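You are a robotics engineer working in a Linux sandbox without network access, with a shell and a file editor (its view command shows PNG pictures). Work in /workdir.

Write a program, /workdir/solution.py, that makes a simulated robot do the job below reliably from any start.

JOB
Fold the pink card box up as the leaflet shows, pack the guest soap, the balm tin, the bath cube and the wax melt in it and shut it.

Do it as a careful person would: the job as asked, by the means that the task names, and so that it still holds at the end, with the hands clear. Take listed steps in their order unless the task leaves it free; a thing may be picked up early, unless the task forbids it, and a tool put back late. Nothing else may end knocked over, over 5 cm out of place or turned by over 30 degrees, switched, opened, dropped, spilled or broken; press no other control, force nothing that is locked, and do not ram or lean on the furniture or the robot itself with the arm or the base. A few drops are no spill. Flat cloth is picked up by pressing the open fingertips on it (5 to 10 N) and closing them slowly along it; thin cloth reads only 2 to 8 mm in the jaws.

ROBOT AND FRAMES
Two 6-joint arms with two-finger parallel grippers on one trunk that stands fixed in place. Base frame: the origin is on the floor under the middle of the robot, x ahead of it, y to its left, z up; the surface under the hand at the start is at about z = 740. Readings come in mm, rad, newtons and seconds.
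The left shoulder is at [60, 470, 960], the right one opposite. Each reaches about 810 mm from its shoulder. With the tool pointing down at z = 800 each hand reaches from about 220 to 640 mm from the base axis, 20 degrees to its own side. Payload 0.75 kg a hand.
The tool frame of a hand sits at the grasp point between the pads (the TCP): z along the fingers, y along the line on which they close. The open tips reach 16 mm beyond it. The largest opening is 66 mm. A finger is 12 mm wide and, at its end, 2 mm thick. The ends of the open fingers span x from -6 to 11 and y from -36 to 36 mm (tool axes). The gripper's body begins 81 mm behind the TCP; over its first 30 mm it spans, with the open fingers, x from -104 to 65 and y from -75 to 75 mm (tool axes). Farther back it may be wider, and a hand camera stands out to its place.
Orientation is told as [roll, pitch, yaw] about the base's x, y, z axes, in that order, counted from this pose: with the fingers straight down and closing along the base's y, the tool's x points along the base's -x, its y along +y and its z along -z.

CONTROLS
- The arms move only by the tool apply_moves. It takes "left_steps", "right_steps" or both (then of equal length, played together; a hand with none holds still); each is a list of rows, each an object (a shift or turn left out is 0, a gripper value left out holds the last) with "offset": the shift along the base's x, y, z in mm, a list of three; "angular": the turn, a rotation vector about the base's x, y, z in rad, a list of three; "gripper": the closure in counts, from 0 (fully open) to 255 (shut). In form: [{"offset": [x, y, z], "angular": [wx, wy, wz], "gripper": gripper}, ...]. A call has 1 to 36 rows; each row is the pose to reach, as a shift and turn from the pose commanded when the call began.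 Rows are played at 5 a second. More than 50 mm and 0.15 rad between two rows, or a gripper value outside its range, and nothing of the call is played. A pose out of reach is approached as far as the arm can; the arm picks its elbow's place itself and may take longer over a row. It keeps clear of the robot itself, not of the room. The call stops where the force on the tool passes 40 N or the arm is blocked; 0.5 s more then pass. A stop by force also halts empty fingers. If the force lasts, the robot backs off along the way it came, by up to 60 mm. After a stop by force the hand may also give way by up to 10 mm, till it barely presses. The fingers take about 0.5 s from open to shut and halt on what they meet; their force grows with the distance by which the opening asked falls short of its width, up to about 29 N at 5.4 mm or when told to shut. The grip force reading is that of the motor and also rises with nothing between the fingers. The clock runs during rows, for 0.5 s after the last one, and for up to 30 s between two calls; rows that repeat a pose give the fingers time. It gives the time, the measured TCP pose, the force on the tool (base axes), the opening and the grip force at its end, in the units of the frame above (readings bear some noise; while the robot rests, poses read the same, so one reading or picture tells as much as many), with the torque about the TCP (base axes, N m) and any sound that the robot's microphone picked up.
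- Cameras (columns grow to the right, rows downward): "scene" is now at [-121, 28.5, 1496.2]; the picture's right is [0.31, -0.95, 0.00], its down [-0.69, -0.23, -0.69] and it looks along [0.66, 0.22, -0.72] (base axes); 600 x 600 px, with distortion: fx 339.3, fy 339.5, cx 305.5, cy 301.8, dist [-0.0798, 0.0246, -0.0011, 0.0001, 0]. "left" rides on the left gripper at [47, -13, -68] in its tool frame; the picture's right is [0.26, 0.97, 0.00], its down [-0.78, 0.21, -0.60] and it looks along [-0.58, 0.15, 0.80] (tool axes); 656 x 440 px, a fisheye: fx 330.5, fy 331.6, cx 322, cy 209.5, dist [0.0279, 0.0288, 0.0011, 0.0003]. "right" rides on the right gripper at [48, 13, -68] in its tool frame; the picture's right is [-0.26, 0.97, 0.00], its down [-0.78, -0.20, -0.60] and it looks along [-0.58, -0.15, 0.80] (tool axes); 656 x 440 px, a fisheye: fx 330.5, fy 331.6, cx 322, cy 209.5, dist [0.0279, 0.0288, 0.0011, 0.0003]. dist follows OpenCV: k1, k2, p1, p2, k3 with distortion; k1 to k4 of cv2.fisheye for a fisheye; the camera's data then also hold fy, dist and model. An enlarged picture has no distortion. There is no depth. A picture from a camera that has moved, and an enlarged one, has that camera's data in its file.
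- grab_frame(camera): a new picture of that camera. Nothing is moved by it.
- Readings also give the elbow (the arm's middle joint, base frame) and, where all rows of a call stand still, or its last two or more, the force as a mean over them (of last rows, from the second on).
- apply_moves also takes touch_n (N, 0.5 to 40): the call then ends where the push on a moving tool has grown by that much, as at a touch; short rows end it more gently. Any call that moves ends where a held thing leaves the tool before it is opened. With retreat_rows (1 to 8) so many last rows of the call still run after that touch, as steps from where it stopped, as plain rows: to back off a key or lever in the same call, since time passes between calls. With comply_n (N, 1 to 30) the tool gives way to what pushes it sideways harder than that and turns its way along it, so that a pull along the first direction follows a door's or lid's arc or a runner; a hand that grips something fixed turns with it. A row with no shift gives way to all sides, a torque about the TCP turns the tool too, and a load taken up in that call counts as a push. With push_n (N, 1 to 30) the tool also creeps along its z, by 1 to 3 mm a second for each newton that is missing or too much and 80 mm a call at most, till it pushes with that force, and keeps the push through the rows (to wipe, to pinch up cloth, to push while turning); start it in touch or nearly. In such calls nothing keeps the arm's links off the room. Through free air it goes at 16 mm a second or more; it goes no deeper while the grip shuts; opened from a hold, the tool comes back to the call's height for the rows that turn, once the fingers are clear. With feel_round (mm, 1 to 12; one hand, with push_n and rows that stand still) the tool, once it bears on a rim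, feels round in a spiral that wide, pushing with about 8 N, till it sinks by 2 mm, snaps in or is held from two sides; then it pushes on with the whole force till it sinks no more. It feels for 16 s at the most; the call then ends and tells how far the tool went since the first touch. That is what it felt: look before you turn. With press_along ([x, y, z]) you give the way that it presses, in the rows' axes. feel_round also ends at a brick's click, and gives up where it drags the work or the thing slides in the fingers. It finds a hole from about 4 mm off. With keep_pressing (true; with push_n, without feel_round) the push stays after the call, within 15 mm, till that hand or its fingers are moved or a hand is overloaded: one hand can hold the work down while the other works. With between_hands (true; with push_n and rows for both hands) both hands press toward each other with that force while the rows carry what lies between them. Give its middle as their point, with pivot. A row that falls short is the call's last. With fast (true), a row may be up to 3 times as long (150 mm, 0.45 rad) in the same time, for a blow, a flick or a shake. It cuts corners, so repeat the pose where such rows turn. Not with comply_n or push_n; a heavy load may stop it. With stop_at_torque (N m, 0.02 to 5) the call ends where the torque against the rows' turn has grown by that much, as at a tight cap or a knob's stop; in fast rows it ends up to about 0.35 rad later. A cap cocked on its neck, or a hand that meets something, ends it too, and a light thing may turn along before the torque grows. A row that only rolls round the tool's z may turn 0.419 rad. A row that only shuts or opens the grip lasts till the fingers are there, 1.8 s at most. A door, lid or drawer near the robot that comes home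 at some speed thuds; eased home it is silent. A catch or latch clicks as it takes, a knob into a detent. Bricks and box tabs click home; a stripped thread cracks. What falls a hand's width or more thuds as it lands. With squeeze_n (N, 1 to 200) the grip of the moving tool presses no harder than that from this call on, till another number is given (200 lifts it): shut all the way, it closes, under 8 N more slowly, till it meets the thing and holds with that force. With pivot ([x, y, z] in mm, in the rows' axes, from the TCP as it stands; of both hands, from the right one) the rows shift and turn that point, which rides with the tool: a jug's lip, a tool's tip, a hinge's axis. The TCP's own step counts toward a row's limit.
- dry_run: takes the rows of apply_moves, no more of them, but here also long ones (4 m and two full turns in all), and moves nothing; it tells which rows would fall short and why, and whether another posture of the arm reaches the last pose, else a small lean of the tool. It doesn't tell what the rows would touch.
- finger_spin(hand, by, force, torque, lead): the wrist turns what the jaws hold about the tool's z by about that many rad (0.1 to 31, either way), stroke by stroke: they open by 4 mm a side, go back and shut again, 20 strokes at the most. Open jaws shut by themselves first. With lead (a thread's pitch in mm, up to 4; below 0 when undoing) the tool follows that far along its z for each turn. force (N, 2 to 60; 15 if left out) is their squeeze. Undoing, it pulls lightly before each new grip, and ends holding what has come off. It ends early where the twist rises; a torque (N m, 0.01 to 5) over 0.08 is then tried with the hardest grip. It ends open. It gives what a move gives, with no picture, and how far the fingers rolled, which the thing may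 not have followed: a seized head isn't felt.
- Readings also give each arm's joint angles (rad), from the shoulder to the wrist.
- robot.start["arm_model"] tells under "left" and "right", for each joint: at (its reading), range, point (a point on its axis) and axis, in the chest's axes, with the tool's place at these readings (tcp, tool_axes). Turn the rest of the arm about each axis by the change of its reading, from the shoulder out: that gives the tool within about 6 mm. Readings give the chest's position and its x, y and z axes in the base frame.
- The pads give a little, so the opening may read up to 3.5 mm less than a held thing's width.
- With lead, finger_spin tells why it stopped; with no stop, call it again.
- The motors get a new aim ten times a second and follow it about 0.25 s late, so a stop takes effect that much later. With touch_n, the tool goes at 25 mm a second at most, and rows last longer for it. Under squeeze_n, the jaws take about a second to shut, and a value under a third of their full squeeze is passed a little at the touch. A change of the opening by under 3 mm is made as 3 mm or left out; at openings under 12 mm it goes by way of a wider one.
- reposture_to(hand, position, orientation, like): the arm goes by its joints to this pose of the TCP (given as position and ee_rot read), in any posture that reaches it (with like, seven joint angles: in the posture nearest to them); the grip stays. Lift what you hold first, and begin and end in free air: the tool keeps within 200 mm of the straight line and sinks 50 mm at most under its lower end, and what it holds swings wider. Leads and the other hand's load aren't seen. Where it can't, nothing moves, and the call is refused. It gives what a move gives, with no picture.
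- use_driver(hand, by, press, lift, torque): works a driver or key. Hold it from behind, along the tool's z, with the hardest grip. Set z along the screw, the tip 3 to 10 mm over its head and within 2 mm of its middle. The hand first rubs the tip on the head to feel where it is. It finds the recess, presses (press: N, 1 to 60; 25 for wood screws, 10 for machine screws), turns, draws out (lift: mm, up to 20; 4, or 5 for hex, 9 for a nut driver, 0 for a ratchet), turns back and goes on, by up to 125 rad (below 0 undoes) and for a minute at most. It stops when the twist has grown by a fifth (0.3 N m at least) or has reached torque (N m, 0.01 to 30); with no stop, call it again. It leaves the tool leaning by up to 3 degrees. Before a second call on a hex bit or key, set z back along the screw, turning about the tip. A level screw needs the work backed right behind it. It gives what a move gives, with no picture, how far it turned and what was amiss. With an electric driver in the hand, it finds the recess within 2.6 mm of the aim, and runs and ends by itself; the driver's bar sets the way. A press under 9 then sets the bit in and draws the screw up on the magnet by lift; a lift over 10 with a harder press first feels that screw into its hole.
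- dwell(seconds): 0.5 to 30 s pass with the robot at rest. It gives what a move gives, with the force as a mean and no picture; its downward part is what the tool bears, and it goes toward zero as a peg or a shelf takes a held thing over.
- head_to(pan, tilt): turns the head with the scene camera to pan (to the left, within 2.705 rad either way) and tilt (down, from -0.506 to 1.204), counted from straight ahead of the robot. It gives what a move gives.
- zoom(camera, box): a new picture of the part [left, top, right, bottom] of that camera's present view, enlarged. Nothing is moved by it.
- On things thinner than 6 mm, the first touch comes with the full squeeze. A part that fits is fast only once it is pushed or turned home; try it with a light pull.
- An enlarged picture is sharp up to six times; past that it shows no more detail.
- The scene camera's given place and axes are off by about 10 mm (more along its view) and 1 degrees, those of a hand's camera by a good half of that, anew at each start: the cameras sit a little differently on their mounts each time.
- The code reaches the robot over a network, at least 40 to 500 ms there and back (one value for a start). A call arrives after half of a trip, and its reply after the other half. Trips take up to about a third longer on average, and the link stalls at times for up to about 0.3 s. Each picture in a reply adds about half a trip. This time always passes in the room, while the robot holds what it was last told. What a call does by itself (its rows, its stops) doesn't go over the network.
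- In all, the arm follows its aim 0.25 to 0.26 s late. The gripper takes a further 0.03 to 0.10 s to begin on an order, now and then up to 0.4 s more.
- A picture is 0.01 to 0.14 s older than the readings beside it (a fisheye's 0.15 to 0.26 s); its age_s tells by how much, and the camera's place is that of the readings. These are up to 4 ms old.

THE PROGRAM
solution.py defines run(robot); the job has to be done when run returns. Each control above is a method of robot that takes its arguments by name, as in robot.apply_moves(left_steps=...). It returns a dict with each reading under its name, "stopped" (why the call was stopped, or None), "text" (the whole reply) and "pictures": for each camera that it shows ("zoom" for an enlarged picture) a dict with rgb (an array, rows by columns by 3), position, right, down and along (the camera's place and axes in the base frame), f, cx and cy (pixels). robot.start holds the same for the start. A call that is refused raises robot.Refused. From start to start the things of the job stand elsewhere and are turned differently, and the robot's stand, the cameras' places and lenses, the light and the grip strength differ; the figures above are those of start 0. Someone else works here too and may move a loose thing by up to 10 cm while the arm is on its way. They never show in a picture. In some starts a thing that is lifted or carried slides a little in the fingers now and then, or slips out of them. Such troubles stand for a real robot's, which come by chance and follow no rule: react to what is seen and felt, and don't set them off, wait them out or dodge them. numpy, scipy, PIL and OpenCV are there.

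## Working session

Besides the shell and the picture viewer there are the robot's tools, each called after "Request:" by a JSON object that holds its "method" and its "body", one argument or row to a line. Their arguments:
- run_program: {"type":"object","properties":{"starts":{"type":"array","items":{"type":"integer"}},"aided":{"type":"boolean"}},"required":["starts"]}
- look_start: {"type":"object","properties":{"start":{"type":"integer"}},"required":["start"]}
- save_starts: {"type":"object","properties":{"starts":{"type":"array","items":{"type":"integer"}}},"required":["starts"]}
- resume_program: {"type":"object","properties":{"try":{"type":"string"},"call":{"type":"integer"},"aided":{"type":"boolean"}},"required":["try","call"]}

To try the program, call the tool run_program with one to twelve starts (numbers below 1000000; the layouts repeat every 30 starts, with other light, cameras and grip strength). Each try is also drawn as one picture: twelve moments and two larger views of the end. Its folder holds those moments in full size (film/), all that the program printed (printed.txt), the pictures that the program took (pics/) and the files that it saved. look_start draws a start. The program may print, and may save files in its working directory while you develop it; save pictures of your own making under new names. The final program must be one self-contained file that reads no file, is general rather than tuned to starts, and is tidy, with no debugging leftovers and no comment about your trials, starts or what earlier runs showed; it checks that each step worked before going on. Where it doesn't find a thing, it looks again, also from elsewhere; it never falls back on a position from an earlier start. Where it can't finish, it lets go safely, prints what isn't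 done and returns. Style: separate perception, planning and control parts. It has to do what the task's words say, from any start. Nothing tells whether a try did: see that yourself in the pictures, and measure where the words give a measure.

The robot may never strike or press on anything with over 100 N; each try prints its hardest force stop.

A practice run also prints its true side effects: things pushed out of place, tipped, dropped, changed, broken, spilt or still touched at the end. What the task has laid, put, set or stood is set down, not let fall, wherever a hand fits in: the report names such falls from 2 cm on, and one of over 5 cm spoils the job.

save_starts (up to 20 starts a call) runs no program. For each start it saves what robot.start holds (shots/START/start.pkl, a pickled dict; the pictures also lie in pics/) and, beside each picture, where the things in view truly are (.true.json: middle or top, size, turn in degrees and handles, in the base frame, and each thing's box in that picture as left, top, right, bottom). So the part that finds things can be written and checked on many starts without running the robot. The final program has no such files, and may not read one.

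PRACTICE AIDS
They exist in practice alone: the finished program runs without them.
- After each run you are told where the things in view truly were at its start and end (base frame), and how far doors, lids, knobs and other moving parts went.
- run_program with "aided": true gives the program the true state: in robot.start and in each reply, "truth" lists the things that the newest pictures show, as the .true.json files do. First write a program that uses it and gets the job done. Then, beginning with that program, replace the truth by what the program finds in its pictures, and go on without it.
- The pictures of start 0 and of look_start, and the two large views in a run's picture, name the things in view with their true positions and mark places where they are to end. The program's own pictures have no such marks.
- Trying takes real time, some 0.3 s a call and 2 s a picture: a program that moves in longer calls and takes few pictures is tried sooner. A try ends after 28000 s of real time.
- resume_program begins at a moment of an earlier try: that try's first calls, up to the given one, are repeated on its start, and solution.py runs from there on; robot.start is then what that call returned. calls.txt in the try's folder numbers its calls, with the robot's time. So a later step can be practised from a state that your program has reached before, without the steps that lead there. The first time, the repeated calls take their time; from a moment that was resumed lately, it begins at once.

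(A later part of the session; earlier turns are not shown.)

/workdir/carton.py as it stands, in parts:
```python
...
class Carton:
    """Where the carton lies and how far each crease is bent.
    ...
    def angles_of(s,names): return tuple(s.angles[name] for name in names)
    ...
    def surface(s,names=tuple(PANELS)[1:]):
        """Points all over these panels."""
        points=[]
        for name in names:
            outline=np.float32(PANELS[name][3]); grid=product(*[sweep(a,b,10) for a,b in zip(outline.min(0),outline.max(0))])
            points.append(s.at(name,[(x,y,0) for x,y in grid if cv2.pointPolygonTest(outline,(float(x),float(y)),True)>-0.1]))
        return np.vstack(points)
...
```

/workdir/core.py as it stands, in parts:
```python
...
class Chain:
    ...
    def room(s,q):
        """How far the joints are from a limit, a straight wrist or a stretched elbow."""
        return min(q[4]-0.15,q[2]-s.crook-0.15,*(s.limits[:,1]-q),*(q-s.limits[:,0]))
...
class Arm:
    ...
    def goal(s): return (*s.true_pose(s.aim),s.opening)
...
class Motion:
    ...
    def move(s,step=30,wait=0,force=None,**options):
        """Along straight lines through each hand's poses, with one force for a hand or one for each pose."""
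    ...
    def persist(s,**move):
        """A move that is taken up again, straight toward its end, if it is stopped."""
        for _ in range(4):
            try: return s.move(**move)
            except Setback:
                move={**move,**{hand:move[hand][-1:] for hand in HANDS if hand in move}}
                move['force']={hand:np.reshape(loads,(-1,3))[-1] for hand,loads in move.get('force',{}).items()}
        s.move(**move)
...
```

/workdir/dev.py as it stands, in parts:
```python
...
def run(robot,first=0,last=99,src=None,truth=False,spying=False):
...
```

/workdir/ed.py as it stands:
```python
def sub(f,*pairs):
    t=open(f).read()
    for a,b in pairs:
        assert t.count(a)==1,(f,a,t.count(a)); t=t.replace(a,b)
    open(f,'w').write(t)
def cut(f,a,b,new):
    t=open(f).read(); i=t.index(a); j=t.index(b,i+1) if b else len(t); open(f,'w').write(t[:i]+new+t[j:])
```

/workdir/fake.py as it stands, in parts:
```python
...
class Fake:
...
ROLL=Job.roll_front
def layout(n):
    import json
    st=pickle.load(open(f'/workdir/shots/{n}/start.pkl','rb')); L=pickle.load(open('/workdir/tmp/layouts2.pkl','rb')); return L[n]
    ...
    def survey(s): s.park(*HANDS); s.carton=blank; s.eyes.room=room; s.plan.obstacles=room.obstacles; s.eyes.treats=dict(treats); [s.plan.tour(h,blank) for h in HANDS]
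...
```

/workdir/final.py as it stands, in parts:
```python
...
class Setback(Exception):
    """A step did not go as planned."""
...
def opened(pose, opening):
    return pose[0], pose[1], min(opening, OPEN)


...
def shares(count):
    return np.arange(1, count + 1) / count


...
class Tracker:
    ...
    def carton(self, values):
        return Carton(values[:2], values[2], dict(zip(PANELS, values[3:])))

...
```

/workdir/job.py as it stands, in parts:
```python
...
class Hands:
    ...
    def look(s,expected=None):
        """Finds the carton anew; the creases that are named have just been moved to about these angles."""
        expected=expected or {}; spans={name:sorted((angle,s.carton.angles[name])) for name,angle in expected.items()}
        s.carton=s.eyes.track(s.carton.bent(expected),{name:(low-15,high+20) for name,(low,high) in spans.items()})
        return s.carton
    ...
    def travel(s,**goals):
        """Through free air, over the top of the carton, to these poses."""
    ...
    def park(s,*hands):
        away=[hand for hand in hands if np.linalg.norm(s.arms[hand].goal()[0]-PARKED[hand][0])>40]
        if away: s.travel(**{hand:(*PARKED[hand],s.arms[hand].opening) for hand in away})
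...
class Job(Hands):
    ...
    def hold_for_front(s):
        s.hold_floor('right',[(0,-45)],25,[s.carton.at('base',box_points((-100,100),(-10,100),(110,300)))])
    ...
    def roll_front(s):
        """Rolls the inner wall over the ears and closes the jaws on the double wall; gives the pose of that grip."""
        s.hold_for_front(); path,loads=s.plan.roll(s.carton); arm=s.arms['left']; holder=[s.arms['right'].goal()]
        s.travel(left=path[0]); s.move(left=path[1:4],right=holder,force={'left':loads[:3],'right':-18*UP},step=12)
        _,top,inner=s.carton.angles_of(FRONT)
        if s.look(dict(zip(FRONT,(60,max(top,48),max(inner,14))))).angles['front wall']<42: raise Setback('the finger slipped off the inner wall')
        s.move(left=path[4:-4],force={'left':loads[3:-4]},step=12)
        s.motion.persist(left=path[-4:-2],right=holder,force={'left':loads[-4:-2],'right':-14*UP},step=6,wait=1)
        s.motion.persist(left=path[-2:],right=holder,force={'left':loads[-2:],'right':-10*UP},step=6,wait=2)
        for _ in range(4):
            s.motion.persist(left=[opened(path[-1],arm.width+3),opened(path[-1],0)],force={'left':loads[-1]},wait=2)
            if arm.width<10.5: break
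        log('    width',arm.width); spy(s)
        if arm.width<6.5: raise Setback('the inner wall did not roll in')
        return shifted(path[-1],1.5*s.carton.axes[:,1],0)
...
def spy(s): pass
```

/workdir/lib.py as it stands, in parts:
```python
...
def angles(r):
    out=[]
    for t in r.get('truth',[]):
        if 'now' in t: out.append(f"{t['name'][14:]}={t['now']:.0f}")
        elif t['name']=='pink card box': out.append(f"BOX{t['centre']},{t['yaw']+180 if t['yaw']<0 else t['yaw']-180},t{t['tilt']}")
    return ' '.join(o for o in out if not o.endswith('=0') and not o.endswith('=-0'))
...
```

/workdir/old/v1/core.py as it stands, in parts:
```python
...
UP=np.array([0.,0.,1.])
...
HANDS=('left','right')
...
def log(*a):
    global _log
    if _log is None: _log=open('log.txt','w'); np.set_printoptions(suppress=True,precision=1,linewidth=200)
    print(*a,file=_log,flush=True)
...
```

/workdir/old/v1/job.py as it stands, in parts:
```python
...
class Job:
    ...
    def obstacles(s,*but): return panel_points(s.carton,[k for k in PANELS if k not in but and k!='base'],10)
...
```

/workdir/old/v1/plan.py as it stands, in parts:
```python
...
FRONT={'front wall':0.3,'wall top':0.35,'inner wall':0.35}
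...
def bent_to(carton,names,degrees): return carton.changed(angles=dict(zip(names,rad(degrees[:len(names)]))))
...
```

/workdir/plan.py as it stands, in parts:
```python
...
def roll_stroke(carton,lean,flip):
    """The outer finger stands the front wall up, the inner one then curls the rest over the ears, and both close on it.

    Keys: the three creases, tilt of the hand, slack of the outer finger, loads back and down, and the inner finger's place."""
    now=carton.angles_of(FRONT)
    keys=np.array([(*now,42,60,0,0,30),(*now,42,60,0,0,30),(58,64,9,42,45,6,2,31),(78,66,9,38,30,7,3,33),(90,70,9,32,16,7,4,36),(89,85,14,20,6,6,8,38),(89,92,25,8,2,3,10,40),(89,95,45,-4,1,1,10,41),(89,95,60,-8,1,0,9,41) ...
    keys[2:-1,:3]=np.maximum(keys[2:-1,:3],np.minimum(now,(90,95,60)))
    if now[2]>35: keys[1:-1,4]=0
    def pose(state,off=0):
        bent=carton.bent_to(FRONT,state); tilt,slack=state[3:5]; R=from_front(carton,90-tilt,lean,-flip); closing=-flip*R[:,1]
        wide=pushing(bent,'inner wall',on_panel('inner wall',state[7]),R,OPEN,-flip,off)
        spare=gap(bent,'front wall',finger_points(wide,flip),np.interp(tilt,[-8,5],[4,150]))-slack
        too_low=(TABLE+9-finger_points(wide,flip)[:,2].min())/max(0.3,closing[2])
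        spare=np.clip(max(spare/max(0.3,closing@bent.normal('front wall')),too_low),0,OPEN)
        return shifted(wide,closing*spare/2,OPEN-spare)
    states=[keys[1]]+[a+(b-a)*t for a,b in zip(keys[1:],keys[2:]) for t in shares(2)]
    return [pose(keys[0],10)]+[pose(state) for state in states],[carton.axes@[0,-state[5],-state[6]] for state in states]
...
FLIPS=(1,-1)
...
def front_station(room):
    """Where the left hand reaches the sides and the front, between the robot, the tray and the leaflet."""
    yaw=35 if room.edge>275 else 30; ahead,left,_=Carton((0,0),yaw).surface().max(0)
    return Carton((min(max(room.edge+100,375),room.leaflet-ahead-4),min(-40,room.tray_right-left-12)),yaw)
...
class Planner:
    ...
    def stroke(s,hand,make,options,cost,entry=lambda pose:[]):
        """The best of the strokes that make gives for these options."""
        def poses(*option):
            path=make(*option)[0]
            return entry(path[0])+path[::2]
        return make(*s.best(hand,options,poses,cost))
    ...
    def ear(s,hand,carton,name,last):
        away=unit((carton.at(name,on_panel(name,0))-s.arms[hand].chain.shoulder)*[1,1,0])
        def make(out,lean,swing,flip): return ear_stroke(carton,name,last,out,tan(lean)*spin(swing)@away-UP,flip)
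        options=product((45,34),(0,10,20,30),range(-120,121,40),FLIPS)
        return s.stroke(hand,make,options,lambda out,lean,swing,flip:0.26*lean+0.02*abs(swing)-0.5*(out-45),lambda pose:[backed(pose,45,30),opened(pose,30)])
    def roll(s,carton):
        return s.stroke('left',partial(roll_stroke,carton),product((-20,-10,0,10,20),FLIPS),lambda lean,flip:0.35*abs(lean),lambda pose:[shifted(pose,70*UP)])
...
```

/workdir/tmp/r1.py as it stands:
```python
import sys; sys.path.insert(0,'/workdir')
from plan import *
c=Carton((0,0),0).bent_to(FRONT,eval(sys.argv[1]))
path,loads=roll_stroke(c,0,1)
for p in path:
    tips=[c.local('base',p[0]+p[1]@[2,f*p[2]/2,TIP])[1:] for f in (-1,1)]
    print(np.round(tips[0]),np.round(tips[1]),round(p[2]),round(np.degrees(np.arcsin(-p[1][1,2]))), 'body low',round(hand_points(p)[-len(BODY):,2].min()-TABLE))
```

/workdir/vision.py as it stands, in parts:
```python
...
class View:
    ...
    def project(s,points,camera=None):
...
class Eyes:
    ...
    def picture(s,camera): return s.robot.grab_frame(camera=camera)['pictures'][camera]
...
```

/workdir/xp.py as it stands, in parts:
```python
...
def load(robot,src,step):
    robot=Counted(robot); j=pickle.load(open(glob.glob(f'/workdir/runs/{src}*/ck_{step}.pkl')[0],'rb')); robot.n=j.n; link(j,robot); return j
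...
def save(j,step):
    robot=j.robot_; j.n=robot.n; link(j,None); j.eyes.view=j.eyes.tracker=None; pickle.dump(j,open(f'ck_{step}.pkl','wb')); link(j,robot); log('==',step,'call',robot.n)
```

Request:
{"method": "resume_program", "body": {
  "try": "089_start36",
  "call": 134,
  "aided": true
}}

```text
start 36: the program ran to its end; ended at 383 s after 35 calls; force stops 0; side effects: treat box is still touched; treat box front is still touched; treat box inner is still touched; picture: runs/090_start36/film.png
truly, at the start (base frame, mm): pink card box middle [420.0, -54.0, 741.0], turned 152.0 degrees; guest soap middle [350.0, 292.0, 757.0], turned -86.0 degrees; pink card box inside top [419.0, -55.0, 743.0], turned 152.0 degrees; balm tin middle [419.0, 271.0, 755.0], turned -90.0 degrees; bath cube middle [484.0, 301.0, 758.0], turned -97.0 degrees; wax melt middle [552.0, 282.0, 755.0], turned -84.0 degrees; treat tray middle [451.0, 277.0, 745.0], turned -90.0 degrees; pink card box right side middle [313.0, 5.0, 741.0], turned to 0.0 degrees (shut 90.0, open 0.0); pink card box right back ear middle [262.0, -89.0, 741.0], turned to 0.0 degrees (shut 90.0, open 0.0); pink card box right front ear middle [364.0, 99.0, 741.0], turned to -0.0 degrees (shut 90.0, open 0.0); pink card box back wall middle [369.0, -148.0, 741.0], turned to -0.0 degrees (shut 90.0, open 0.0); pink card box right lid wing middle [221.0, -187.0, 741.0], turned to 0.0 degrees (shut 90.0, open 0.0); pink card box front wall middle [471.0, 41.0, 741.0], turned to -0.0 degrees (shut 90.0, open 0.0); pink card box lid middle [321.0, -238.0, 741.0], turned to -0.0 degrees (shut 90.0, open 0.0); pink card box wall top middle [485.0, 66.0, 741.0], turned to -0.0 degrees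 (shut 90.0, open 0.0); pink card box inner wall middle [498.0, 91.0, 741.0], turned to -0.0 degrees (shut 90.0, open 0.0)
truly, at the end (base frame, mm): pink card box middle [375.0, -43.0, 741.0], turned -152.0 degrees; guest soap middle [350.0, 292.0, 757.0], turned -86.0 degrees; pink card box inside top [376.0, -44.0, 743.0], turned -152.0 degrees; balm tin middle [419.0, 271.0, 755.0], turned -90.0 degrees; bath cube middle [484.0, 301.0, 758.0], turned -97.0 degrees; wax melt middle [552.0, 282.0, 755.0], turned -84.0 degrees; pink card box front wall middle [336.0, 29.0, 767.0], turned to 89.8 degrees (shut 90.0, open 0.0); pink card box wall top middle [336.0, 28.0, 796.0], turned to 16.9 degrees (shut 90.0, open 0.0); pink card box inner wall middle [340.0, 21.0, 823.0], turned to 0.3 degrees (shut 90.0, open 0.0); pink card box back wall middle [426.0, -137.0, 741.0], turned to 0.0 degrees (shut 90.0, open 0.0); pink card box left front ear middle [400.0, 60.0, 771.0], turned to 90.6 degrees (shut 90.0, open 0.0); pink card box right front ear middle [275.0, -8.0, 771.0], turned to 90.7 degrees (shut 90.0, open 0.0); pink card box left side middle [463.0, 5.0, 767.0], turned to 81.8 degrees (shut 90.0, open 0.0); pink card box right side middle [286.0, -90.0, 767.0], turned to 81.5 degrees (shut 90.0, open 0.0); pink card box left back ear middle [525.0, -77.0, 764.0], turned to -35.0 degrees (shut 90.0, open 0.0); pink card box right back ear middle [321.0, -187.0, 764.0], turned to -33.7 degrees (shut 90.0, open 0.0)
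truly, parts that move: pink card box right side turns from 90 (shut) to 0 (open) degrees: 0 at the start, 0 to 84 on the way, 81.5 at the end; pink card box right back ear turns from 90 (shut) to 0 (open) degrees: 0 at the start, -34.5 to 0 on the way, -33.7 at the end; pink card box right front ear turns from 90 (shut) to 0 (open) degrees: -0 at the start, -0 to 99.7 on the way, 90.7 at the end; pink card box back wall turns from 90 (shut) to 0 (open) degrees: -0 at the start, -2.4 to 1.3 on the way, 0 at the end; pink card box right lid wing turns from 90 (shut) to 0 (open) degrees: 0 at the start, 0 to 0.1 on the way, 0.1 at the end; pink card box front wall turns from 90 (shut) to 0 (open) degrees: -0 at the start, -0 to 91.6 on the way, 89.8 at the end; pink card box lid turns from 90 (shut) to 0 (open) degrees: -0 at the start, -0 to 21.9 on the way, 17.4 at the end; pink card box wall top turns from 90 (shut) to 0 (open) degrees: -0 at the start, -0 to 69.7 on the way, 16.9 at the end
```

```bash
cd /workdir && cat runs/090_start36/log.txt | cut -c1-170
```

```text
  plan left (-10, 1) margin 7
  k2 want [110.9  52.1] 66: F55 T70 I8 y71.3 z85.4 w64.6 tip(109.4,53.4) tilt41 f[-1 10  3] s81.5,81.8 c0
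  k3 want [84.  50.7] 66: F51 T46 I5 y102.3 z97.0 w65.3 tip(82.4,51.0) tilt38 f[-2 10  4] s81.5,81.8 c0
  k4 want [67.9 45. ] 66: F59 T46 I5 y89.2 z99.2 w65.9 tip(70.0,41.5) tilt31 f[-1 14  4] s81.5,81.8 c0
  k5 want [63.5 39. ] 56: F63 T46 I5 y81.8 z99.6 w56.6 tip(68.5,30.3) tilt19 f[-1 14  2] s81.5,81.8 c0
  k6 want [61.9 31.8] 48: F72 T46 I5 y67.3 z98.6 w48.0 tip(69.1,20.6) tilt6 f[-2 14  4] s81.5,81.8 c0
  k7 want [65.6 22. ] 38: F80 T45 I5 y53.8 z95.7 w38.7 tip(73.5,12.3) tilt-6 f[-2 18  5] s81.5,81.8 c0
  k8 want [70.9 16.4] 31: F82 T49 I5 y46.1 z91.3 w32.0 tip(77.0,9.4) tilt-9 f[-1 16  5] s81.5,81.8 c0
  last: F90 T28 I4 y50.3 z100.9 w13.4 tip(78.0,17.0) tilt-9 f[ 1 -7  8] s81.5,81.8 c0
  closed: F92 T20 I0 y58.8 z105.7 w3.5 tip(80.7,20.6) tilt-9 f[ 0 -1 11] s81.4,81.7 c0
  F156l=35
  light: F91 T20 I0 y59.0 z105.7 w4.2 tip(80.3,20.2) tilt-8 f[ 0 -3 35] s81.5,81.8 c0
  open: F78 T24 I2 y78.5 z107.0 w14.4 tip(79.5,19.7) tilt5 f[ 0 -3  7] s81.5,81.8 c0
  shut: F79 T17 I-0 y85.6 z108.5 w2.9 tip(80.9,20.9) tilt5 f[-1  0  9] s81.5,81.8 c0
  rocked: F91 T16 I-0 y64.4 z107.3 w2.6 tip(76.8,21.4) tilt-6 f[-2 12 18] s81.5,81.8 c0
  open: F76 T23 I2 y82.0 z107.0 w13.8 tip(77.2,19.9) tilt6 f[-1 -6  3] s81.5,81.8 c0
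  shut: F78 T17 I0 y85.9 z108.4 w2.9 tip(80.0,20.8) tilt5 f[ 0 -1  7] s81.5,81.8 c0
  rocked: F90 T17 I0 y64.6 z107.1 w2.9 tip(75.8,21.1) tilt-6 f[-1 11 19] s81.5,81.8 c0
```

```bash
cd /workdir && python3 - <<'E'
from ed import *
cut('plan.py',"    keys=np.array([(*now,42,60,0,0,30)","    keys[2:-1,:3]=np.max","""    keys=np.array([(*now,42,60,0,0,26),(*now,42,60,0,0,26),(58,70,8,44,25,6,3,26),(72,76,9,48,0,9,4,28),(88,74,9,46,0,12,2,31),(89,56,6,52,0,12,0,38),(89,85,14,24,0,8,8,38),(89,92,25,8,1,4,10,40),(89,95,45,-4,1,1,10,41),(89,95,60,-8,1,0,9,41),(90,75,105,-8,-6,-3,3,40)])
""")
sub('ex1.py',("if i<14","if i<16"))
E
python3 tmp/r1.py 28,46,6
```

```text
[146.  54.] [195.  10.] 66 42 body low 51
[136.  56.] [185.  12.] 66 42 body low 53
[112.  67.] [160.  22.] 66 43 body low 62
[86. 68.] [129.  27.] 59 44 body low 62
[76. 67.] [111.  31.] 50 46 body low 59
[66. 64.] [94. 34.] 42 48 body low 55
[56. 63.] [88. 28.] 47 47 body low 54
[46. 59.] [84. 21.] 54 46 body low 51
[44. 67.] [83. 22.] 60 49 body low 48
[44. 75.] [83. 24.] 64 52 body low 48
[39. 62.] [83. 27.] 57 38 body low 72
[38. 48.] [83. 27.] 50 24 body low 93
[38. 41.] [84. 28.] 48 16 body low 104
[39. 35.] [84. 28.] 46 8 body low 106
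[42. 27.] [84. 26.] 42 2 body low 103
[47. 20.] [84. 23.] 37 -4 body low 98
[52. 17.] [86. 21.] 34 -6 body low 94
[56. 14.] [86. 18.] 30 -8 body low 91
[65. 13.] [82. 15.] 18 -8 body low 88
[73. 13.] [78. 14.] 5 -8 body low 88
```

Request:
{"method": "resume_program", "body": {
  "try": "089_start36",
  "call": 134,
  "aided": true
}}

```text
start 36: the program ran to its end; ended at 373 s after 25 calls; force stops 0; side effects: treat box is still touched; treat box front is still touched; treat box inner is still touched; picture: runs/091_start36/film.png
truly, at the start (base frame, mm): pink card box middle [420.0, -54.0, 741.0], turned 152.0 degrees; guest soap middle [350.0, 292.0, 757.0], turned -86.0 degrees; pink card box inside top [419.0, -55.0, 743.0], turned 152.0 degrees; balm tin middle [419.0, 271.0, 755.0], turned -90.0 degrees; bath cube middle [484.0, 301.0, 758.0], turned -97.0 degrees; wax melt middle [552.0, 282.0, 755.0], turned -84.0 degrees; treat tray middle [451.0, 277.0, 745.0], turned -90.0 degrees; pink card box right side middle [313.0, 5.0, 741.0], turned to 0.0 degrees (shut 90.0, open 0.0); pink card box right back ear middle [262.0, -89.0, 741.0], turned to 0.0 degrees (shut 90.0, open 0.0); pink card box right front ear middle [364.0, 99.0, 741.0], turned to -0.0 degrees (shut 90.0, open 0.0); pink card box back wall middle [369.0, -148.0, 741.0], turned to -0.0 degrees (shut 90.0, open 0.0); pink card box right lid wing middle [221.0, -187.0, 741.0], turned to 0.0 degrees (shut 90.0, open 0.0); pink card box front wall middle [471.0, 41.0, 741.0], turned to -0.0 degrees (shut 90.0, open 0.0); pink card box lid middle [321.0, -238.0, 741.0], turned to -0.0 degrees (shut 90.0, open 0.0); pink card box wall top middle [485.0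, 66.0, 741.0], turned to -0.0 degrees (shut 90.0, open 0.0); pink card box inner wall middle [498.0, 91.0, 741.0], turned to -0.0 degrees (shut 90.0, open 0.0)
truly, at the end (base frame, mm): pink card box middle [371.0, -38.0, 741.0], turned -152.0 degrees; guest soap middle [350.0, 292.0, 757.0], turned -86.0 degrees; pink card box inside top [372.0, -39.0, 743.0], turned -152.0 degrees; balm tin middle [419.0, 271.0, 755.0], turned -90.0 degrees; bath cube middle [484.0, 301.0, 758.0], turned -97.0 degrees; wax melt middle [552.0, 282.0, 755.0], turned -84.0 degrees; pink card box front wall middle [333.0, 34.0, 767.0], turned to 90.5 degrees (shut 90.0, open 0.0); pink card box inner wall middle [336.0, 28.0, 768.0], turned to 99.9 degrees (shut 90.0, open 0.0); pink card box wall top middle [335.0, 31.0, 793.0], turned to 80.5 degrees (shut 90.0, open 0.0); pink card box back wall middle [421.0, -133.0, 741.0], turned to 0.0 degrees (shut 90.0, open 0.0); pink card box right front ear middle [275.0, 0.0, 768.0], turned to 90.0 degrees (shut 90.0, open 0.0); pink card box left side middle [457.0, 7.0, 767.0], turned to 89.1 degrees (shut 90.0, open 0.0); pink card box right side middle [285.0, -83.0, 767.0], turned to 89.0 degrees (shut 90.0, open 0.0); pink card box left back ear middle [519.0, -75.0, 767.0], turned to -35.0 degrees (shut 90.0, open 0.0); pink card box right back ear middle [319.0, -181.0, 767.0], turned to -33.6 degrees (shut 90.0, open 0.0); pink card box lid middle [467.0, -220.0, 765.0], turned to 18.1 degrees (shut 90.0, open 0.0)
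truly, parts that move: pink card box right side turns from 90 (shut) to 0 (open) degrees: 0 at the start, 0 to 90 on the way, 89 at the end; pink card box right back ear turns from 90 (shut) to 0 (open) degrees: 0 at the start, -33.7 to 0 on the way, -33.6 at the end; pink card box right front ear turns from 90 (shut) to 0 (open) degrees: -0 at the start, -0 to 103.7 on the way, 90 at the end; pink card box back wall turns from 90 (shut) to 0 (open) degrees: -0 at the start, -0 to 0.1 on the way, 0 at the end; pink card box right lid wing turns from 90 (shut) to 0 (open) degrees: 0 at the start, 0 to 0 on the way, 0 at the end; pink card box front wall turns from 90 (shut) to 0 (open) degrees: -0 at the start, -0 to 92 on the way, 90.5 at the end; pink card box lid turns from 90 (shut) to 0 (open) degrees: -0 at the start, -0 to 18.1 on the way, 18.1 at the end; pink card box wall top turns from 90 (shut) to 0 (open) degrees: -0 at the start, -0 to 96.4 on the way, 80.5 at the end
```

```bash
cd /workdir && cat runs/091_start36/log.txt | cut -c1-170
```

```text
  plan left (-10, 1) margin 7
  k2 want [108.5  47.8] 59: F62 T68 I8 y63.2 z85.3 w58.2 tip(106.5,48.5) tilt43 f[0 8 5] s81.5,81.8 c0
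  k3 want [80.4 49.6] 42: F78 T68 I9 y40.5 z76.7 w42.6 tip(77.6,52.9) tilt47 f[-2 10  7] s81.5,81.8 c0
  k4 want [65.2 40.4] 55: F92 T60 I8 y25.1 z72.2 w56.6 tip(61.3,47.8) tilt46 f[-1 19 11] s82.0,82.1 c0
  k5 want [64.1 49.9] 64: F91 T50 I6 y31.0 z82.9 w65.9 tip(60.9,53.4) tilt51 f[ 1  1 -2] s82.0,82.1 c0
  k6 want [60.5 38.2] 51: F91 T50 I45 y23.5 z50.2 w51.2 tip(57.8,42.8) tilt25 f[ 0 16 10] s82.9,82.9 c0
  k7 want [61.4 31.9] 47: F87 T78 I52 y35.9 z21.9 w48.3 tip(63.7,25.5) tilt8 f[ 0 11  4] s87.7,87.7 c0
  k8 want [65.6 22. ] 38: F88 T92 I57 y48.5 z7.0 w38.1 tip(68.2,15.8) tilt-4 f[-1 11  5] s89.3,89.3 c0
  k9 want [70.9 16.4] 31: F89 T96 I63 y56.6 z2.3 w31.4 tip(71.7,11.6) tilt-8 f[ 0 10  4] s90.0,90.0 c0
  last: F90 T69 I110 y73.3 z1.8 w12.5 tip(77.1,13.4) tilt-8 f[ 1 -2  4] s89.2,89.4 c0
  closed: F90 T69 I111 y74.9 z1.7 w9.9 tip(78.3,13.1) tilt-8 f[ 1 -5  1] s89.0,89.1 c0
  text: heard: click, click
  light: F90 T80 I100 y75.0 z0.4 w10.6 tip(79.0,3.4) tilt-8 f[ 0 -3 16] s89.0,89.1 c2
```

```bash
cd /workdir && python3 - <<'E'
from ed import *
sub('plan.py',('''    """The outer finger stands the front wall up, the inner one then curls the rest over the ears, and both close on it.

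    Keys''','''    """The fingers stand the front wall up, curl the rest over the ears and close on the double wall.

    Before the curl the inner finger eases off, so that ears that it has dragged inward spring back.
    A front that is curled already is stood up by the outer finger from the start.
    Keys'''))
cut('job.py',"        s.travel(left=path[0]); s.move(left=path[1:4],right=holder","        s.motion.persist(left=path[-4:-2]","""        s.travel(left=path[0]); stroke=s.motion.persist
        for first,last in ((1,4),(4,8),(8,10),(10,12)): stroke(left=path[first:last],right=holder,force={'left':loads[first-1:last-1],'right':-18*UP},step=12)
        if sum(s.look(dict(zip(FRONT,(90,62,max(s.carton.angles['inner wall'],33))))).angles_of(FRONT))<162: raise Setback('the finger slipped off the inner wall')
        for first in (12,14): stroke(left=path[first:first+2],right=holder,force={'left':loads[first-1:first+1],'right':-18*UP},step=12)
""")
sub('job.py',("s.motion.persist(left=path[-4:-2]","stroke(left=path[-4:-2]"),("s.motion.persist(left=path[-2:]","stroke(left=path[-2:]"),("            s.motion.persist(left=[opened(path[-1],arm.width+3)","            stroke(left=[opened(path[-1],arm.width+3)"),("if arm.width<6.5: raise","if not 6.5<arm.width<15: raise"))
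E
sed -n '/def roll_front/,/def take_front/p' job.py; python3 - <<'E'
import sys; sys.path.insert(0,'/workdir')
from plan import *
print(len(roll_stroke(Carton((0,0),0).bent_to(FRONT,(28,46,6)),0,1)[0]))
E
```

```text
    def roll_front(s):
        """Rolls the inner wall over the ears and closes the jaws on the double wall; gives the pose of that grip."""
        s.hold_for_front(); path,loads=s.plan.roll(s.carton); arm=s.arms['left']; holder=[s.arms['right'].goal()]
        s.travel(left=path[0]); stroke=s.motion.persist
        for first,last in ((1,4),(4,8),(8,10),(10,12)): stroke(left=path[first:last],right=holder,force={'left':loads[first-1:last-1],'right':-18*UP},step=12)
        if sum(s.look(dict(zip(FRONT,(90,62,max(s.carton.angles['inner wall'],33))))).angles_of(FRONT))<162: raise Setback('the finger slipped off the inner wall')
        for first in (12,14): stroke(left=path[first:first+2],right=holder,force={'left':loads[first-1:first+1],'right':-18*UP},step=12)
        stroke(left=path[-4:-2],right=holder,force={'left':loads[-4:-2],'right':-14*UP},step=6,wait=1)
        stroke(left=path[-2:],right=holder,force={'left':loads[-2:],'right':-10*UP},step=6,wait=2)
        for _ in range(4):
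            stroke(left=[opened(path[-1],arm.width+3),opened(path[-1],0)],force={'left':loads[-1]},wait=2)
            if arm.width<10.5: break
        log('    width',arm.width); spy(s)
        if not 6.5<arm.width<15: raise Setback('the inner wall did not roll in')
        return shifted(path[-1],1.5*s.carton.axes[:,1],0)
    def take_front(s,goal):
20
```

```bash
cd /workdir && python3 - <<'E'
from ed import *
cut('job.py',"        s.hold_for_front(); path,loads=s.plan.roll(s.carton); arm","        log('    width',arm.width); spy(s)\n        if not 6.5","""        s.hold_for_front(); (ready,*path),loads=s.plan.roll(s.carton); arm=s.arms['left']; holder=[s.arms['right'].goal()]
        s.travel(left=ready)
        for stage,weight in enumerate([18]*7+[14,10]):
            part=slice(2*stage,2*stage+2)
            s.motion.persist(left=path[part],right=holder,force={'left':loads[part],'right':-weight*UP},step=12)
            if stage==4:
                s.look(dict(zip(FRONT,(90,62,max(s.carton.angles['inner wall'],33)))))
                if sum(s.carton.angles_of(FRONT))<162: raise Setback('the finger slipped off the inner wall')
        for _ in range(4):
            s.motion.persist(left=[opened(path[-1],arm.width+3),opened(path[-1],0)],force={'left':loads[-1]},wait=2)
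            if arm.width<10.5: break
""")
sub('plan.py',("(*now,42,60,0,0,26),(*now,42,60,0,0,26),","(*now,42,60,0,0,26),"),("keys[2:-1,:3]=np.maximum(keys[2:-1,:3],","keys[1:-1,:3]=np.maximum(keys[1:-1,:3],"),("states=[keys[1]]+[a+(b-a)*t for a,b in zip(keys[1:],keys[2:]) for t in shares(2)]","states=[a+(b-a)*t for a,b in zip(keys,keys[1:]) for t in shares(2)]"))
E
python3 tmp/r1.py 28,46,6 | wc -l; cat fall.sh fake.py | head -60; cat tmp/s3.py
```

```text
19
export OMP_NUM_THREADS=1 OPENBLAS_NUM_THREADS=1; cd /workdir
python3 fake.py $(seq 0 2 28) > tmp/fa.txt 2>&1 &
python3 fake.py $(seq 1 2 29) > tmp/fb.txt 2>&1; wait; cat tmp/fa.txt tmp/fb.txt | sort -n | cut -c1-200 | sed 's/ cpu [0-9]*//'
# offline dry run with a perfectly tracking arm (checks reach and typos):  fake.py LAYOUT...
import sys,pickle,os; sys.path.insert(0,'/workdir')
import dev,job,geo
from dev import *
from core import *
from scipy.spatial.transform import Rotation as Rot
class Fake:
    fake=1; wall=0
    class Refused(Exception): pass
    def __init__(s,n):
        s.start=pickle.load(open(f'/workdir/shots/{n}/start.pkl','rb')); s.r=dict(s.start,text='',stopped=None,time_s=0)
        s.a={h:Arm(h,s.start) for h in HANDS}; s.cmd={h:s.a[h].sent for h in HANDS}; s.soft=0
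    def apply_moves(s,**k):
        s.soft=k.get('squeeze_n',s.soft)
        for h in HANDS:
            if h+'_steps' not in k: continue
            p0,R0=s.cmd[h]; a=s.a[h]; row=k[h+'_steps'][-1]; p,R=p0+row['offset'],turn(row['angular'])@R0; a.q=a.chain.inverse(p,R)
            assert all(0<=r['gripper']<=255 for r in k[h+'_steps'])
            s.cmd[h]=(p,R); a.q=a.q+SAG*a.chain.weight(a.q); q=np.zeros(7); q[JOINTS]=a.q; p,R=a.chain.forward(a.q)[:2]
            s.r[h+'_joint angles']=q; s.r[h+'_position']=p; s.r[h+'_ee_rot']=Rot.from_matrix(R@DOWNWARD.T).as_euler('xyz'); s.r[h+'_width']=max(38 if s.soft==16 else 8.5 if Fake.wall and h=='left' else 2,66*(1-row['gripper']/255)); n=len(k[h+'_steps'])
        s.r['time_s']=round(s.r['time_s']+.2*n+.8,1)
        return dict(s.r,text='heard: click, click' if s.soft==9 else '')
    def dwell(s,**k): return dict(s.r)
ROLL=Job.roll_front
def layout(n):
    import json
    st=pickle.load(open(f'/workdir/shots/{n}/start.pkl','rb')); L=pickle.load(open('/workdir/tmp/layouts2.pkl','rb')); return L[n]
def dry(n,last=99):
    blank,room,treats=layout(n)
    def survey(s): s.park(*HANDS); s.carton=blank; s.eyes.room=room; s.plan.obstacles=room.obstacles; s.eyes.treats=dict(treats); [s.plan.tour(h,blank) for h in HANDS]
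    Fake.wall=0
    if os.environ.get('S2'): x,y,th=eval(os.environ['S2']); job.back_station=lambda room:Carton((x,min(y,room.tray_right-150)),th)
    def roll(s): Fake.wall=1; return ROLL(s)
    Job.roll_front=roll; Job.survey=survey; DevEyes.find_treats=lambda s,c:0; DevEyes.spot_treats=lambda *a:1
    geo._log=None; dev.run(Fake(n),last=last)
if __name__=='__main__':
    for n in map(int,sys.argv[1:]):
        os.makedirs(f'/workdir/tmp/f{n}',exist_ok=True); os.chdir(f'/workdir/tmp/f{n}'); t=time.time()
        try: dry(n)
        except Exception: traceback.print_exc()
        step=0; out=[]
        for l in open('log.txt'):
            w=l.split()
            if w[0]=='==': step=w[1]; T=w[-1]
            elif w[0]=='plan' and int(w[-1])<int(os.environ.get('M',8)): out.append(f'{step}{w[1][0]}:{w[-1]}')
            elif w[0]=='!!': out.append(f"{step}:{' '.join(w[1:])}".replace('SETBACK the ','').replace(' hand has',''))
        print(n,'T',T,'cpu %.0f'%(time.time()-t),' | '.join(dict.fromkeys(out)),flush=True)
import sys; sys.path.insert(0,'/workdir')
from dev import *
def why(j,hand,poses,avoid=()):
    tree=cKDTree(np.vstack([j.plan.obstacles,hand_points(j.arms[OTHER[hand]].goal()),*avoid])); arm=j.arms[hand]
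    qs=[arm.joints_for(p) for p in poses]; r=[arm.chain.room(q) for q in qs]; q=qs[int(np.argmin(r))]
    lim=np.r_[q[4]-.15,q[2]-arm.chain.crook-.15,arm.chain.limits[:,1]-q,q-arm.chain.limits[:,0]]
    P=[hand_points(p,20) for p in poses]
    return dict(joint=round(150*min(r)),which=int(lim.argmin()),plate=round(min(2*off_plate(p).min() for p in P)),table=round(min(2.5*(p[-len(BODY):,2].min()-TABLE-3) for p in P)),obst=round(min(1.5*(tree.query(p)[0].min()-4) for p in P)),jump=round(np.abs(np.diff(qs,axis=0)).max(),1))
if __name__=='__main__':
  j=pickle.load(open(f'/workdir/runs/083_start37/ck_6.pkl','rb')); c=j.carton; name='near front ear'; print(show(c),np.round(j.arms['left'].errors,1))
  away=unit((c.at(name,on_panel(name,0))-j.arms['left'].chain.shoulder)*[1,1,0]); res=[]
  for out,lean,swing,flip in product((45,34,25),(0,10,20,30,40),range(-180,180,20),FLIPS):
    path=ear_stroke(c,name,150,out,tan(lean)*spin(swing)@away-UP,flip)[0]; w=why(j,'left',[backed(path[0],45,30),opened(path[0],30)]+path[::2])
    res.append((min(w['joint'],w['plate'],w['obst'],-100 if w['jump']>2 else 99),(out,lean,swing,flip),w))
  for r in sorted(res,key=lambda r:-r[0])[:14]: print(r)
```

```bash
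cd /workdir && python3 - <<'E'
from ed import *
sub('fake.py',("    def roll(s): Fake.wall=1; return ROLL(s)\n","    def roll(s): Fake.wall=1; return ROLL(s)\n    if os.environ.get('S1'): job.front_station=partial(S1,*eval(os.environ['S1']))\n"),("def dry(n,last=99):","""def S1(yaw,xmin,room):
    ahead,left,_=Carton((0,0),yaw).surface().max(0)
    return Carton((min(max(room.edge+100,xmin),room.leaflet-ahead-4),min(-40,room.tray_right-left-12)),yaw)
def dry(n,last=int(os.environ.get('LAST',99))):"""))
import pickle,sys
sys.path.insert(0,'/workdir')
from dev import *
L=pickle.load(open('tmp/layouts2.pkl','rb'))
for n in range(30):
    b,r,t=L[n]; s=front_station(r); lf=r.obstacles[(r.obstacles[:,2]==TABLE)]
    print(n,r.edge,r.leaflet,'span',np.round([lf[:,1].min(),lf[:,1].max()]),'tray',round(r.tray_right),'st',np.round(s.place),s.yaw)
E
nproc; time (LAST=10 M=12 bash fall.sh)
```

```text
0 300.0 660.0 span [ 15. 180.] tray 207 st [397. -40.] 35
1 255.0 630.0 span [ 75. 340.] tray 251 st [375. -40.] 30
2 305.0 690.0 span [ 50. 180.] tray 202 st [405. -40.] 35
3 250.0 640.0 span [ 95. 155.] tray 182 st [375. -40.] 30
4 255.0 630.0 span [-15. 215.] tray 152 st [375. -60.] 30
5 300.0 680.0 span [ 80. 135.] tray 177 st [400. -40.] 35
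6 250.0 630.0 span [ 80. 270.] tray 207 st [375. -40.] 30
7 255.0 650.0 span [ 20. 130.] tray 157 st [375. -55.] 30
8 230.0 385.0 span [-640. -455.] tray -126 st [ 135. -338.] 30
9 300.0 690.0 span [ 40. 170.] tray 202 st [400. -40.] 35
10 300.0 700.0 span [ 10. 205.] tray 177 st [400. -40.] 35
11 250.0 635.0 span [ -5. 275.] tray 187 st [375. -40.] 30
12 250.0 615.0 span [ 5. 70.] tray 142 st [365. -70.] 30
13 300.0 685.0 span [ 75. 235.] tray 222 st [400. -40.] 35
14 250.0 620.0 span [ 50. 170.] tray 152 st [370. -60.] 30
15 250.0 635.0 span [-55. 190.] tray 187 st [375. -40.] 30
16 255.0 640.0 span [ 35. 100.] tray 153 st [375. -59.] 30
17 255.0 615.0 span [-60.  70.] tray 157 st [365. -55.] 30
18 300.0 675.0 span [ 30. 180.] tray 177 st [400. -40.] 35
19 305.0 680.0 span [-70. 225.] tray 202 st [405. -40.] 35
20 300.0 685.0 span [ 65. 170.] tray 192 st [400. -40.] 35
21 305.0 710.0 span [ 80. 110.] tray 192 st [405. -40.] 35
22 300.0 670.0 span [ 45. 210.] tray 192 st [400. -40.] 35
23 255.0 635.0 span [130. 245.] tray 237 st [375. -40.] 30
24 300.0 685.0 span [-15. 255.] tray 187 st [400. -40.] 35
25 250.0 655.0 span [30. 95.] tray 152 st [375. -60.] 30
26 300.0 705.0 span [ 15. 150.] tray 187 st [400. -40.] 35
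27 300.0 680.0 span [  5. 110.] tray 192 st [400. -40.] 35
28 300.0 725.0 span [ 45. 130.] tray 192 st [400. -40.] 35
29 250.0 650.0 span [-40. 105.] tray 162 st [375. -50.] 30
2
0 T 267.6 
1 T 255.2 9l:11
2 T 246.0 
3 T 262.4 9l:8
4 T 262.6 2l:10 | 9l:9
5 T 252.2 
6 T 271.4 9l:9
7 T 262.4 9l:9
8 T 3.6 1:left no room | 1:UNFINISHED moving the carton into reach
9 T 266.2 
10 T 263.6 9l:11
11 T 243.8 9l:8
12 T 248.0 2l:8 | 6l:5 | 8l:11 | 9l:7
13 T 252.4 9l:11
14 T 242.8 9l:8
15 T 260.6 9l:10
16 T 266.6 2l:11 | 9l:9
17 T 257.4 9l:8
18 T 249.4 
19 T 267.2 2l:10
20 T 248.4 
21 T 266.4 2l:11
22 T 265.4 9l:11
23 T 262.0 9l:11
24 T 265.8 
25 T 268.0 2l:9 | 8l:11 | 9l:8
26 T 268.8 
27 T 264.0 
28 T 253.6 9l:11
29 T 260.8 9l:8
real	0m42.968s
user	1m21.342s
sys	0m0.289s
```

```bash
cd /workdir && ls runs/083_start37/pics | head -5; python3 - <<'E'
import sys,pickle,glob; sys.path.insert(0,'/workdir')
from dev import *
from PIL import Image,ImageDraw
ims=[]
for r in ('083_start37','083_start36'):
    j=pickle.load(open(f'runs/{r}/ck_2.pkl','rb')); v=j.eyes.wide; im=Image.fromarray(v.picture['rgb']); d=ImageDraw.Draw(im)
    for p in v.project(j.eyes.room.obstacles[::2]): d.point(tuple(p),fill=(0,0,255))
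    for p in v.project(j.carton.surface()): d.point(tuple(p),fill=(255,0,0))
    ims.append(im.crop((60,100,560,480)).resize((750,570)))
o=Image.new('RGB',(1500,570)); [o.paste(im,(750*i,0)) for i,im in enumerate(ims)]; o.save('tmp/a.png')
E
```

```text
000_left.json
000_left.png
000_right.json
000_right.png
000_scene.json
```

View /workdir/tmp/a.png

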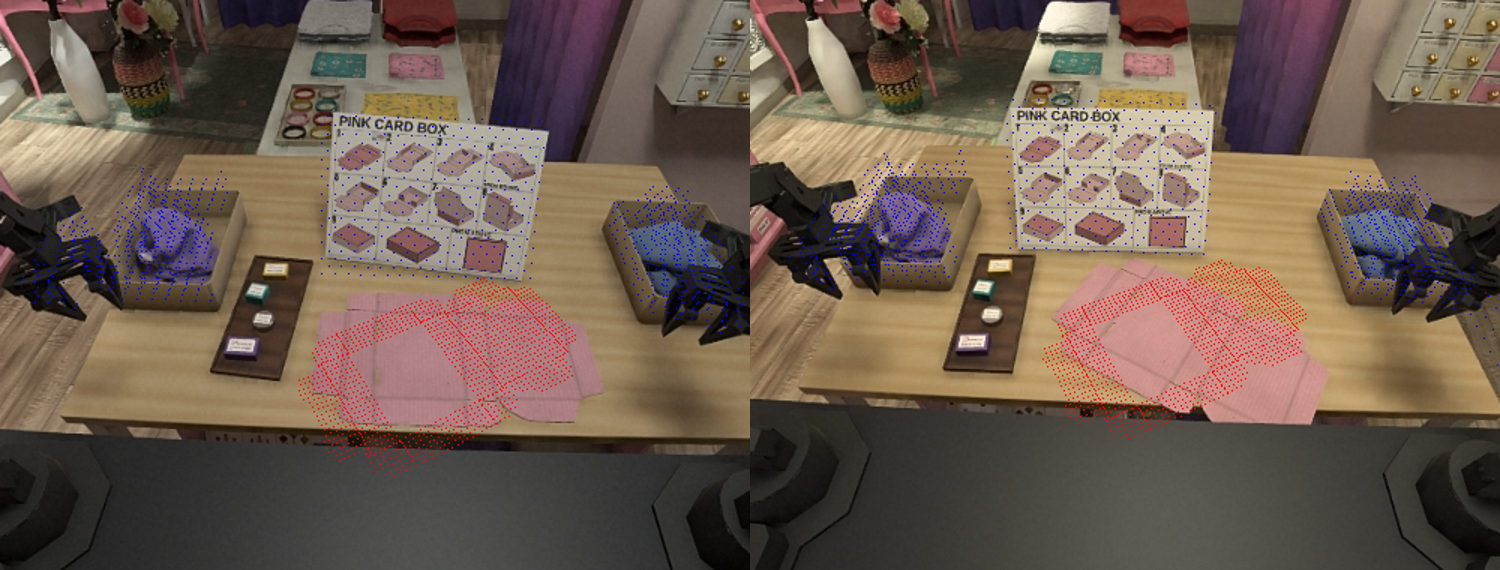

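```bash
cd /workdir && ls runs/*/ck_1.pkl | tr '\n' ' '; python3 - <<'E'
from ed import *
sub('fake.py',("    blank,room,treats=layout(n)\n","""    blank,room,treats=layout(n%30); real=sorted(glob.glob(f'/workdir/runs/*_start{n}/ck_1.pkl'))[-1:] if n>=30 else []; errors={}
    if real:
        old=pickle.load(open(real[0],'rb')); blank,room=old.carton,old.eyes.room; errors={h:a.errors for h,a in old.arms.items()}
"""),("    def survey(s): s.park(*HANDS);","    def survey(s): [setattr(s.arms[h],'errors',e) for h,e in errors.items()]; s.park(*HANDS);"),("dev.run(Fake(n),last=last)","dev.run(Fake(n%30),last=last)"))
E
cat > freal.sh <<'E'
export OMP_NUM_THREADS=1 OPENBLAS_NUM_THREADS=1; cd /workdir
L=${L:-$(ls runs/*/ck_1.pkl | sed 's/.*start//; s/\/.*//' | sort -nu | awk '$1>=30')}
python3 fake.py $(echo $L | tr ' ' '\n' | awk 'NR%2') > tmp/fa.txt 2>&1 &
python3 fake.py $(echo $L | tr ' ' '\n' | awk 'NR%2==0') > tmp/fb.txt 2>&1; wait; cat tmp/fa.txt tmp/fb.txt | sort -n | cut -c1-170 | sed 's/ cpu [0-9]*//; s/ T [0-9.]*//'
E
python3 - <<'E'
import sys,pickle,glob; sys.path.insert(0,'/workdir')
from dev import *
for f in sorted(glob.glob('runs/*/ck_1.pkl')):
    try:
        r=pickle.load(open(f,'rb')).eyes.room; print(f[5:-9],r.edge,r.leaflet,round(r.tray_right),end=' | ')
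    except Exception as e: pass
E
echo; LAST=10 M=12 bash freal.sh; for y in 25 20; do echo yaw $y; S1=$y,385 LAST=10 M=12 bash freal.sh; done
```

```text
runs/062_start0/ck_1.pkl runs/062_start14/ck_1.pkl runs/063_start0/ck_1.pkl runs/063_start14/ck_1.pkl runs/064_start12/ck_1.pkl runs/064_start2/ck_1.pkl runs/065_start12/ck_1.pkl runs/065_start2/ck_1.pkl runs/067_start31/ck_1.pkl runs/067_start45/ck_1.pkl runs/067_start50/ck_1.pkl runs/067_start57/ck_1.pkl runs/070_start33/ck_1.pkl runs/070_start87/ck_1.pkl runs/074_start102/ck_1.pkl runs/074_start110/ck_1.pkl runs/074_start61/ck_1.pkl runs/074_start75/ck_1.pkl runs/075_start132/ck_1.pkl runs/075_start91/ck_1.pkl runs/076_start121/ck_1.pkl runs/076_start39/ck_1.pkl runs/083_start34/ck_1.pkl runs/083_start35/ck_1.pkl runs/083_start36/ck_1.pkl runs/083_start37/ck_1.pkl 062_start0 300.0 660.0 202 | 062_start14 250.0 620.0 157 | 063_start0 305.0 665.0 202 | 063_start14 250.0 620.0 157 | 064_start12 250.0 615.0 143 | 064_start2 305.0 690.0 207 | 065_start12 255.0 615.0 143 | 065_start2 305.0 690.0 207 | 067_start31 255.0 640.0 241 | 067_start45 250.0 625.0 187 | 067_start50 300.0 685.0 187 | 067_start57 300.0 660.0 197 | 070_start33 255.0 645.0 177 | 070_start87 300.0 660.0 197 | 074_start102 250.0 615.0 143 | 074_start110 300.0 685.0 192 | 074_start61 255.0 640.0 241 | 074_start75 250.0 625.0 187 | 075_start132 250.0 610.0 143 | 075_start91 255.0 645.0 246 | 076_start121 255.0 640.0 241 | 076_start39 305.0 660.0 207 | 083_start34 255.0 630.0 152 | 083_start35 305.0 680.0 172 | 083_start36 250.0 625.0 212 | 083_start37 255.0 610.0 152 | 
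31 9l:8
33 9l:8
34 9l:8
35 
36 9l:9
37 6l:5 | 9l:8
39 
45 9l:10
50 
57 
61 9l:8
75 9l:10
87 
91 9l:8
102 2l:6 | 6l:6 | 8l:10 | 9l:7
110 
121 9l:8
132 2l:8 | 6l:-1 | 9l:7
yaw 25
31 2r:3 | 3:left no room | 3:UNFINISHED folding the near side
33 3:left no room | 3:UNFINISHED folding the near side
34 2l:10 | 3:left no room | 3:UNFINISHED folding the near side
35 3:left no room | 3:UNFINISHED folding the near side
36 
37 2l:8 | 3l:1 | 8l:8 | 9l:6
39 3:left no room | 3:UNFINISHED folding the near side
45 3:left no room | 3:UNFINISHED folding the near side
50 3:left no room | 3:UNFINISHED folding the near side
57 3:left no room | 3:UNFINISHED folding the near side
61 2r:3 | 3:left no room | 3:UNFINISHED folding the near side
75 3:left no room | 3:UNFINISHED folding the near side
87 3:left no room | 3:UNFINISHED folding the near side
91 2r:3 | 3:left no room | 3:UNFINISHED folding the near side
102 2l:3 | 3l:8 | 8l:3 | 9l:9
110 3:left no room | 3:UNFINISHED folding the near side
121 2r:3 | 3:left no room | 3:UNFINISHED folding the near side
132 2l:6 | 8l:8 | 9l:7
yaw 20
31 2r:6 | 3:left no room | 3:UNFINISHED folding the near side
33 3:left no room | 3:UNFINISHED folding the near side
34 2l:11 | 3:left no room | 3:UNFINISHED folding the near side
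35 3:left no room | 3:UNFINISHED folding the near side
36 3:left no room | 3:UNFINISHED folding the near side
37 2l:5 | 3:left no room | 3:UNFINISHED folding the near side
39 3:left no room | 3:UNFINISHED folding the near side
45 3:left no room | 3:UNFINISHED folding the near side
50 3:left no room | 3:UNFINISHED folding the near side
57 3:left no room | 3:UNFINISHED folding the near side
61 2r:6 | 3:left no room | 3:UNFINISHED folding the near side
75 3:left no room | 3:UNFINISHED folding the near side
87 3:left no room | 3:UNFINISHED folding the near side
91 2r:6 | 3:left no room | 3:UNFINISHED folding the near side
102 2l:-1 | 3:left no room | 3:UNFINISHED folding the near side
110 3:left no room | 3:UNFINISHED folding the near side
121 2r:6 | 3:left no room | 3:UNFINISHED folding the near side
132 2l:-1 | 3:left no room | 3:UNFINISHED folding the near side
```

```bash
cd /workdir && python3 - <<'E'
from ed import *
sub('plan.py',("options=product((45,34),(0,10,20,30),range(-120,121,40),FLIPS)","options=product((45,34,25),(0,10,20,30),range(-160,161,40),FLIPS)"))
sub('fake.py',("def S1(yaw,xmin,room):","def S1(yaw,xmin,dx,dy,dyaw,room):"),("return Carton((min(max(room.edge+100,xmin),room.leaflet-ahead-4),min(-40,room.tray_right-left-12)),yaw)","return Carton((dx+min(max(room.edge+100,xmin),room.leaflet-ahead-4),dy+min(-40,room.tray_right-left-12)),yaw+dyaw)"))
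E
for y in 30 28 26; do for p in 0,0,0 -5,0,2 4,-8,-2; do echo yaw $y $p; L="37 102 132 36" S1=$y,375,$p LAST=10 M=12 bash freal.sh; done; done
```

```text
yaw 30 0,0,0
36 9l:9
37 9l:8
102 2l:6 | 8l:10 | 9l:7
132 2l:8 | 9l:7
yaw 30 -5,0,2
36 9l:9
37 9l:8
102 2l:7 | 8l:11 | 9l:7
132 2l:9 | 6l:10 | 9l:7
yaw 30 4,-8,-2
36 9l:8
37 2l:7 | 3l:10 | 8l:10
102 2l:-1 | 3l:10 | 8:left no room | 8:UNFINISHED folding the front wall and wall top and inner wall
132 2l:2 | 8l:2
yaw 28 0,0,0
36 9l:8
37 2l:11 | 9l:8
102 2l:5 | 8l:6 | 9l:7
132 2l:7 | 9l:7
yaw 28 -5,0,2
36 9l:9
37 9l:8
102 2l:6 | 8l:8 | 9l:7
132 2l:8 | 9l:7
yaw 28 4,-8,-2
36 9l:8
37 2l:5 | 3l:5 | 8l:1
102 2l:-2 | 3l:9 | 8:left no room | 8:UNFINISHED folding the front wall and wall top and inner wall
132 2l:0 | 6l:11 | 8:left no room | 8:UNFINISHED folding the front wall and wall top and inner wall
yaw 26 0,0,0
36 9l:8
37 2l:9 | 3l:3 | 9l:6
102 2l:4 | 8l:6 | 9l:7
132 2l:6 | 8l:9 | 9l:7
yaw 26 -5,0,2
36 9l:8
37 2l:11 | 9l:8
102 2l:5 | 8l:6 | 9l:7
132 2l:7 | 8l:11 | 9l:7
yaw 26 4,-8,-2
36 3l:2 | 9l:6
37 2l:2 | 3l:2 | 8:left no room | 8:UNFINISHED folding the front wall and wall top and inner wall
102 2:left no room | 2:UNFINISHED folding the lid
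132 2l:-2 | 3:route left (0, 0) -8 | 3l:0 | 8:left no room | 8:UNFINISHED folding the front wall and wall top and inner wall
```

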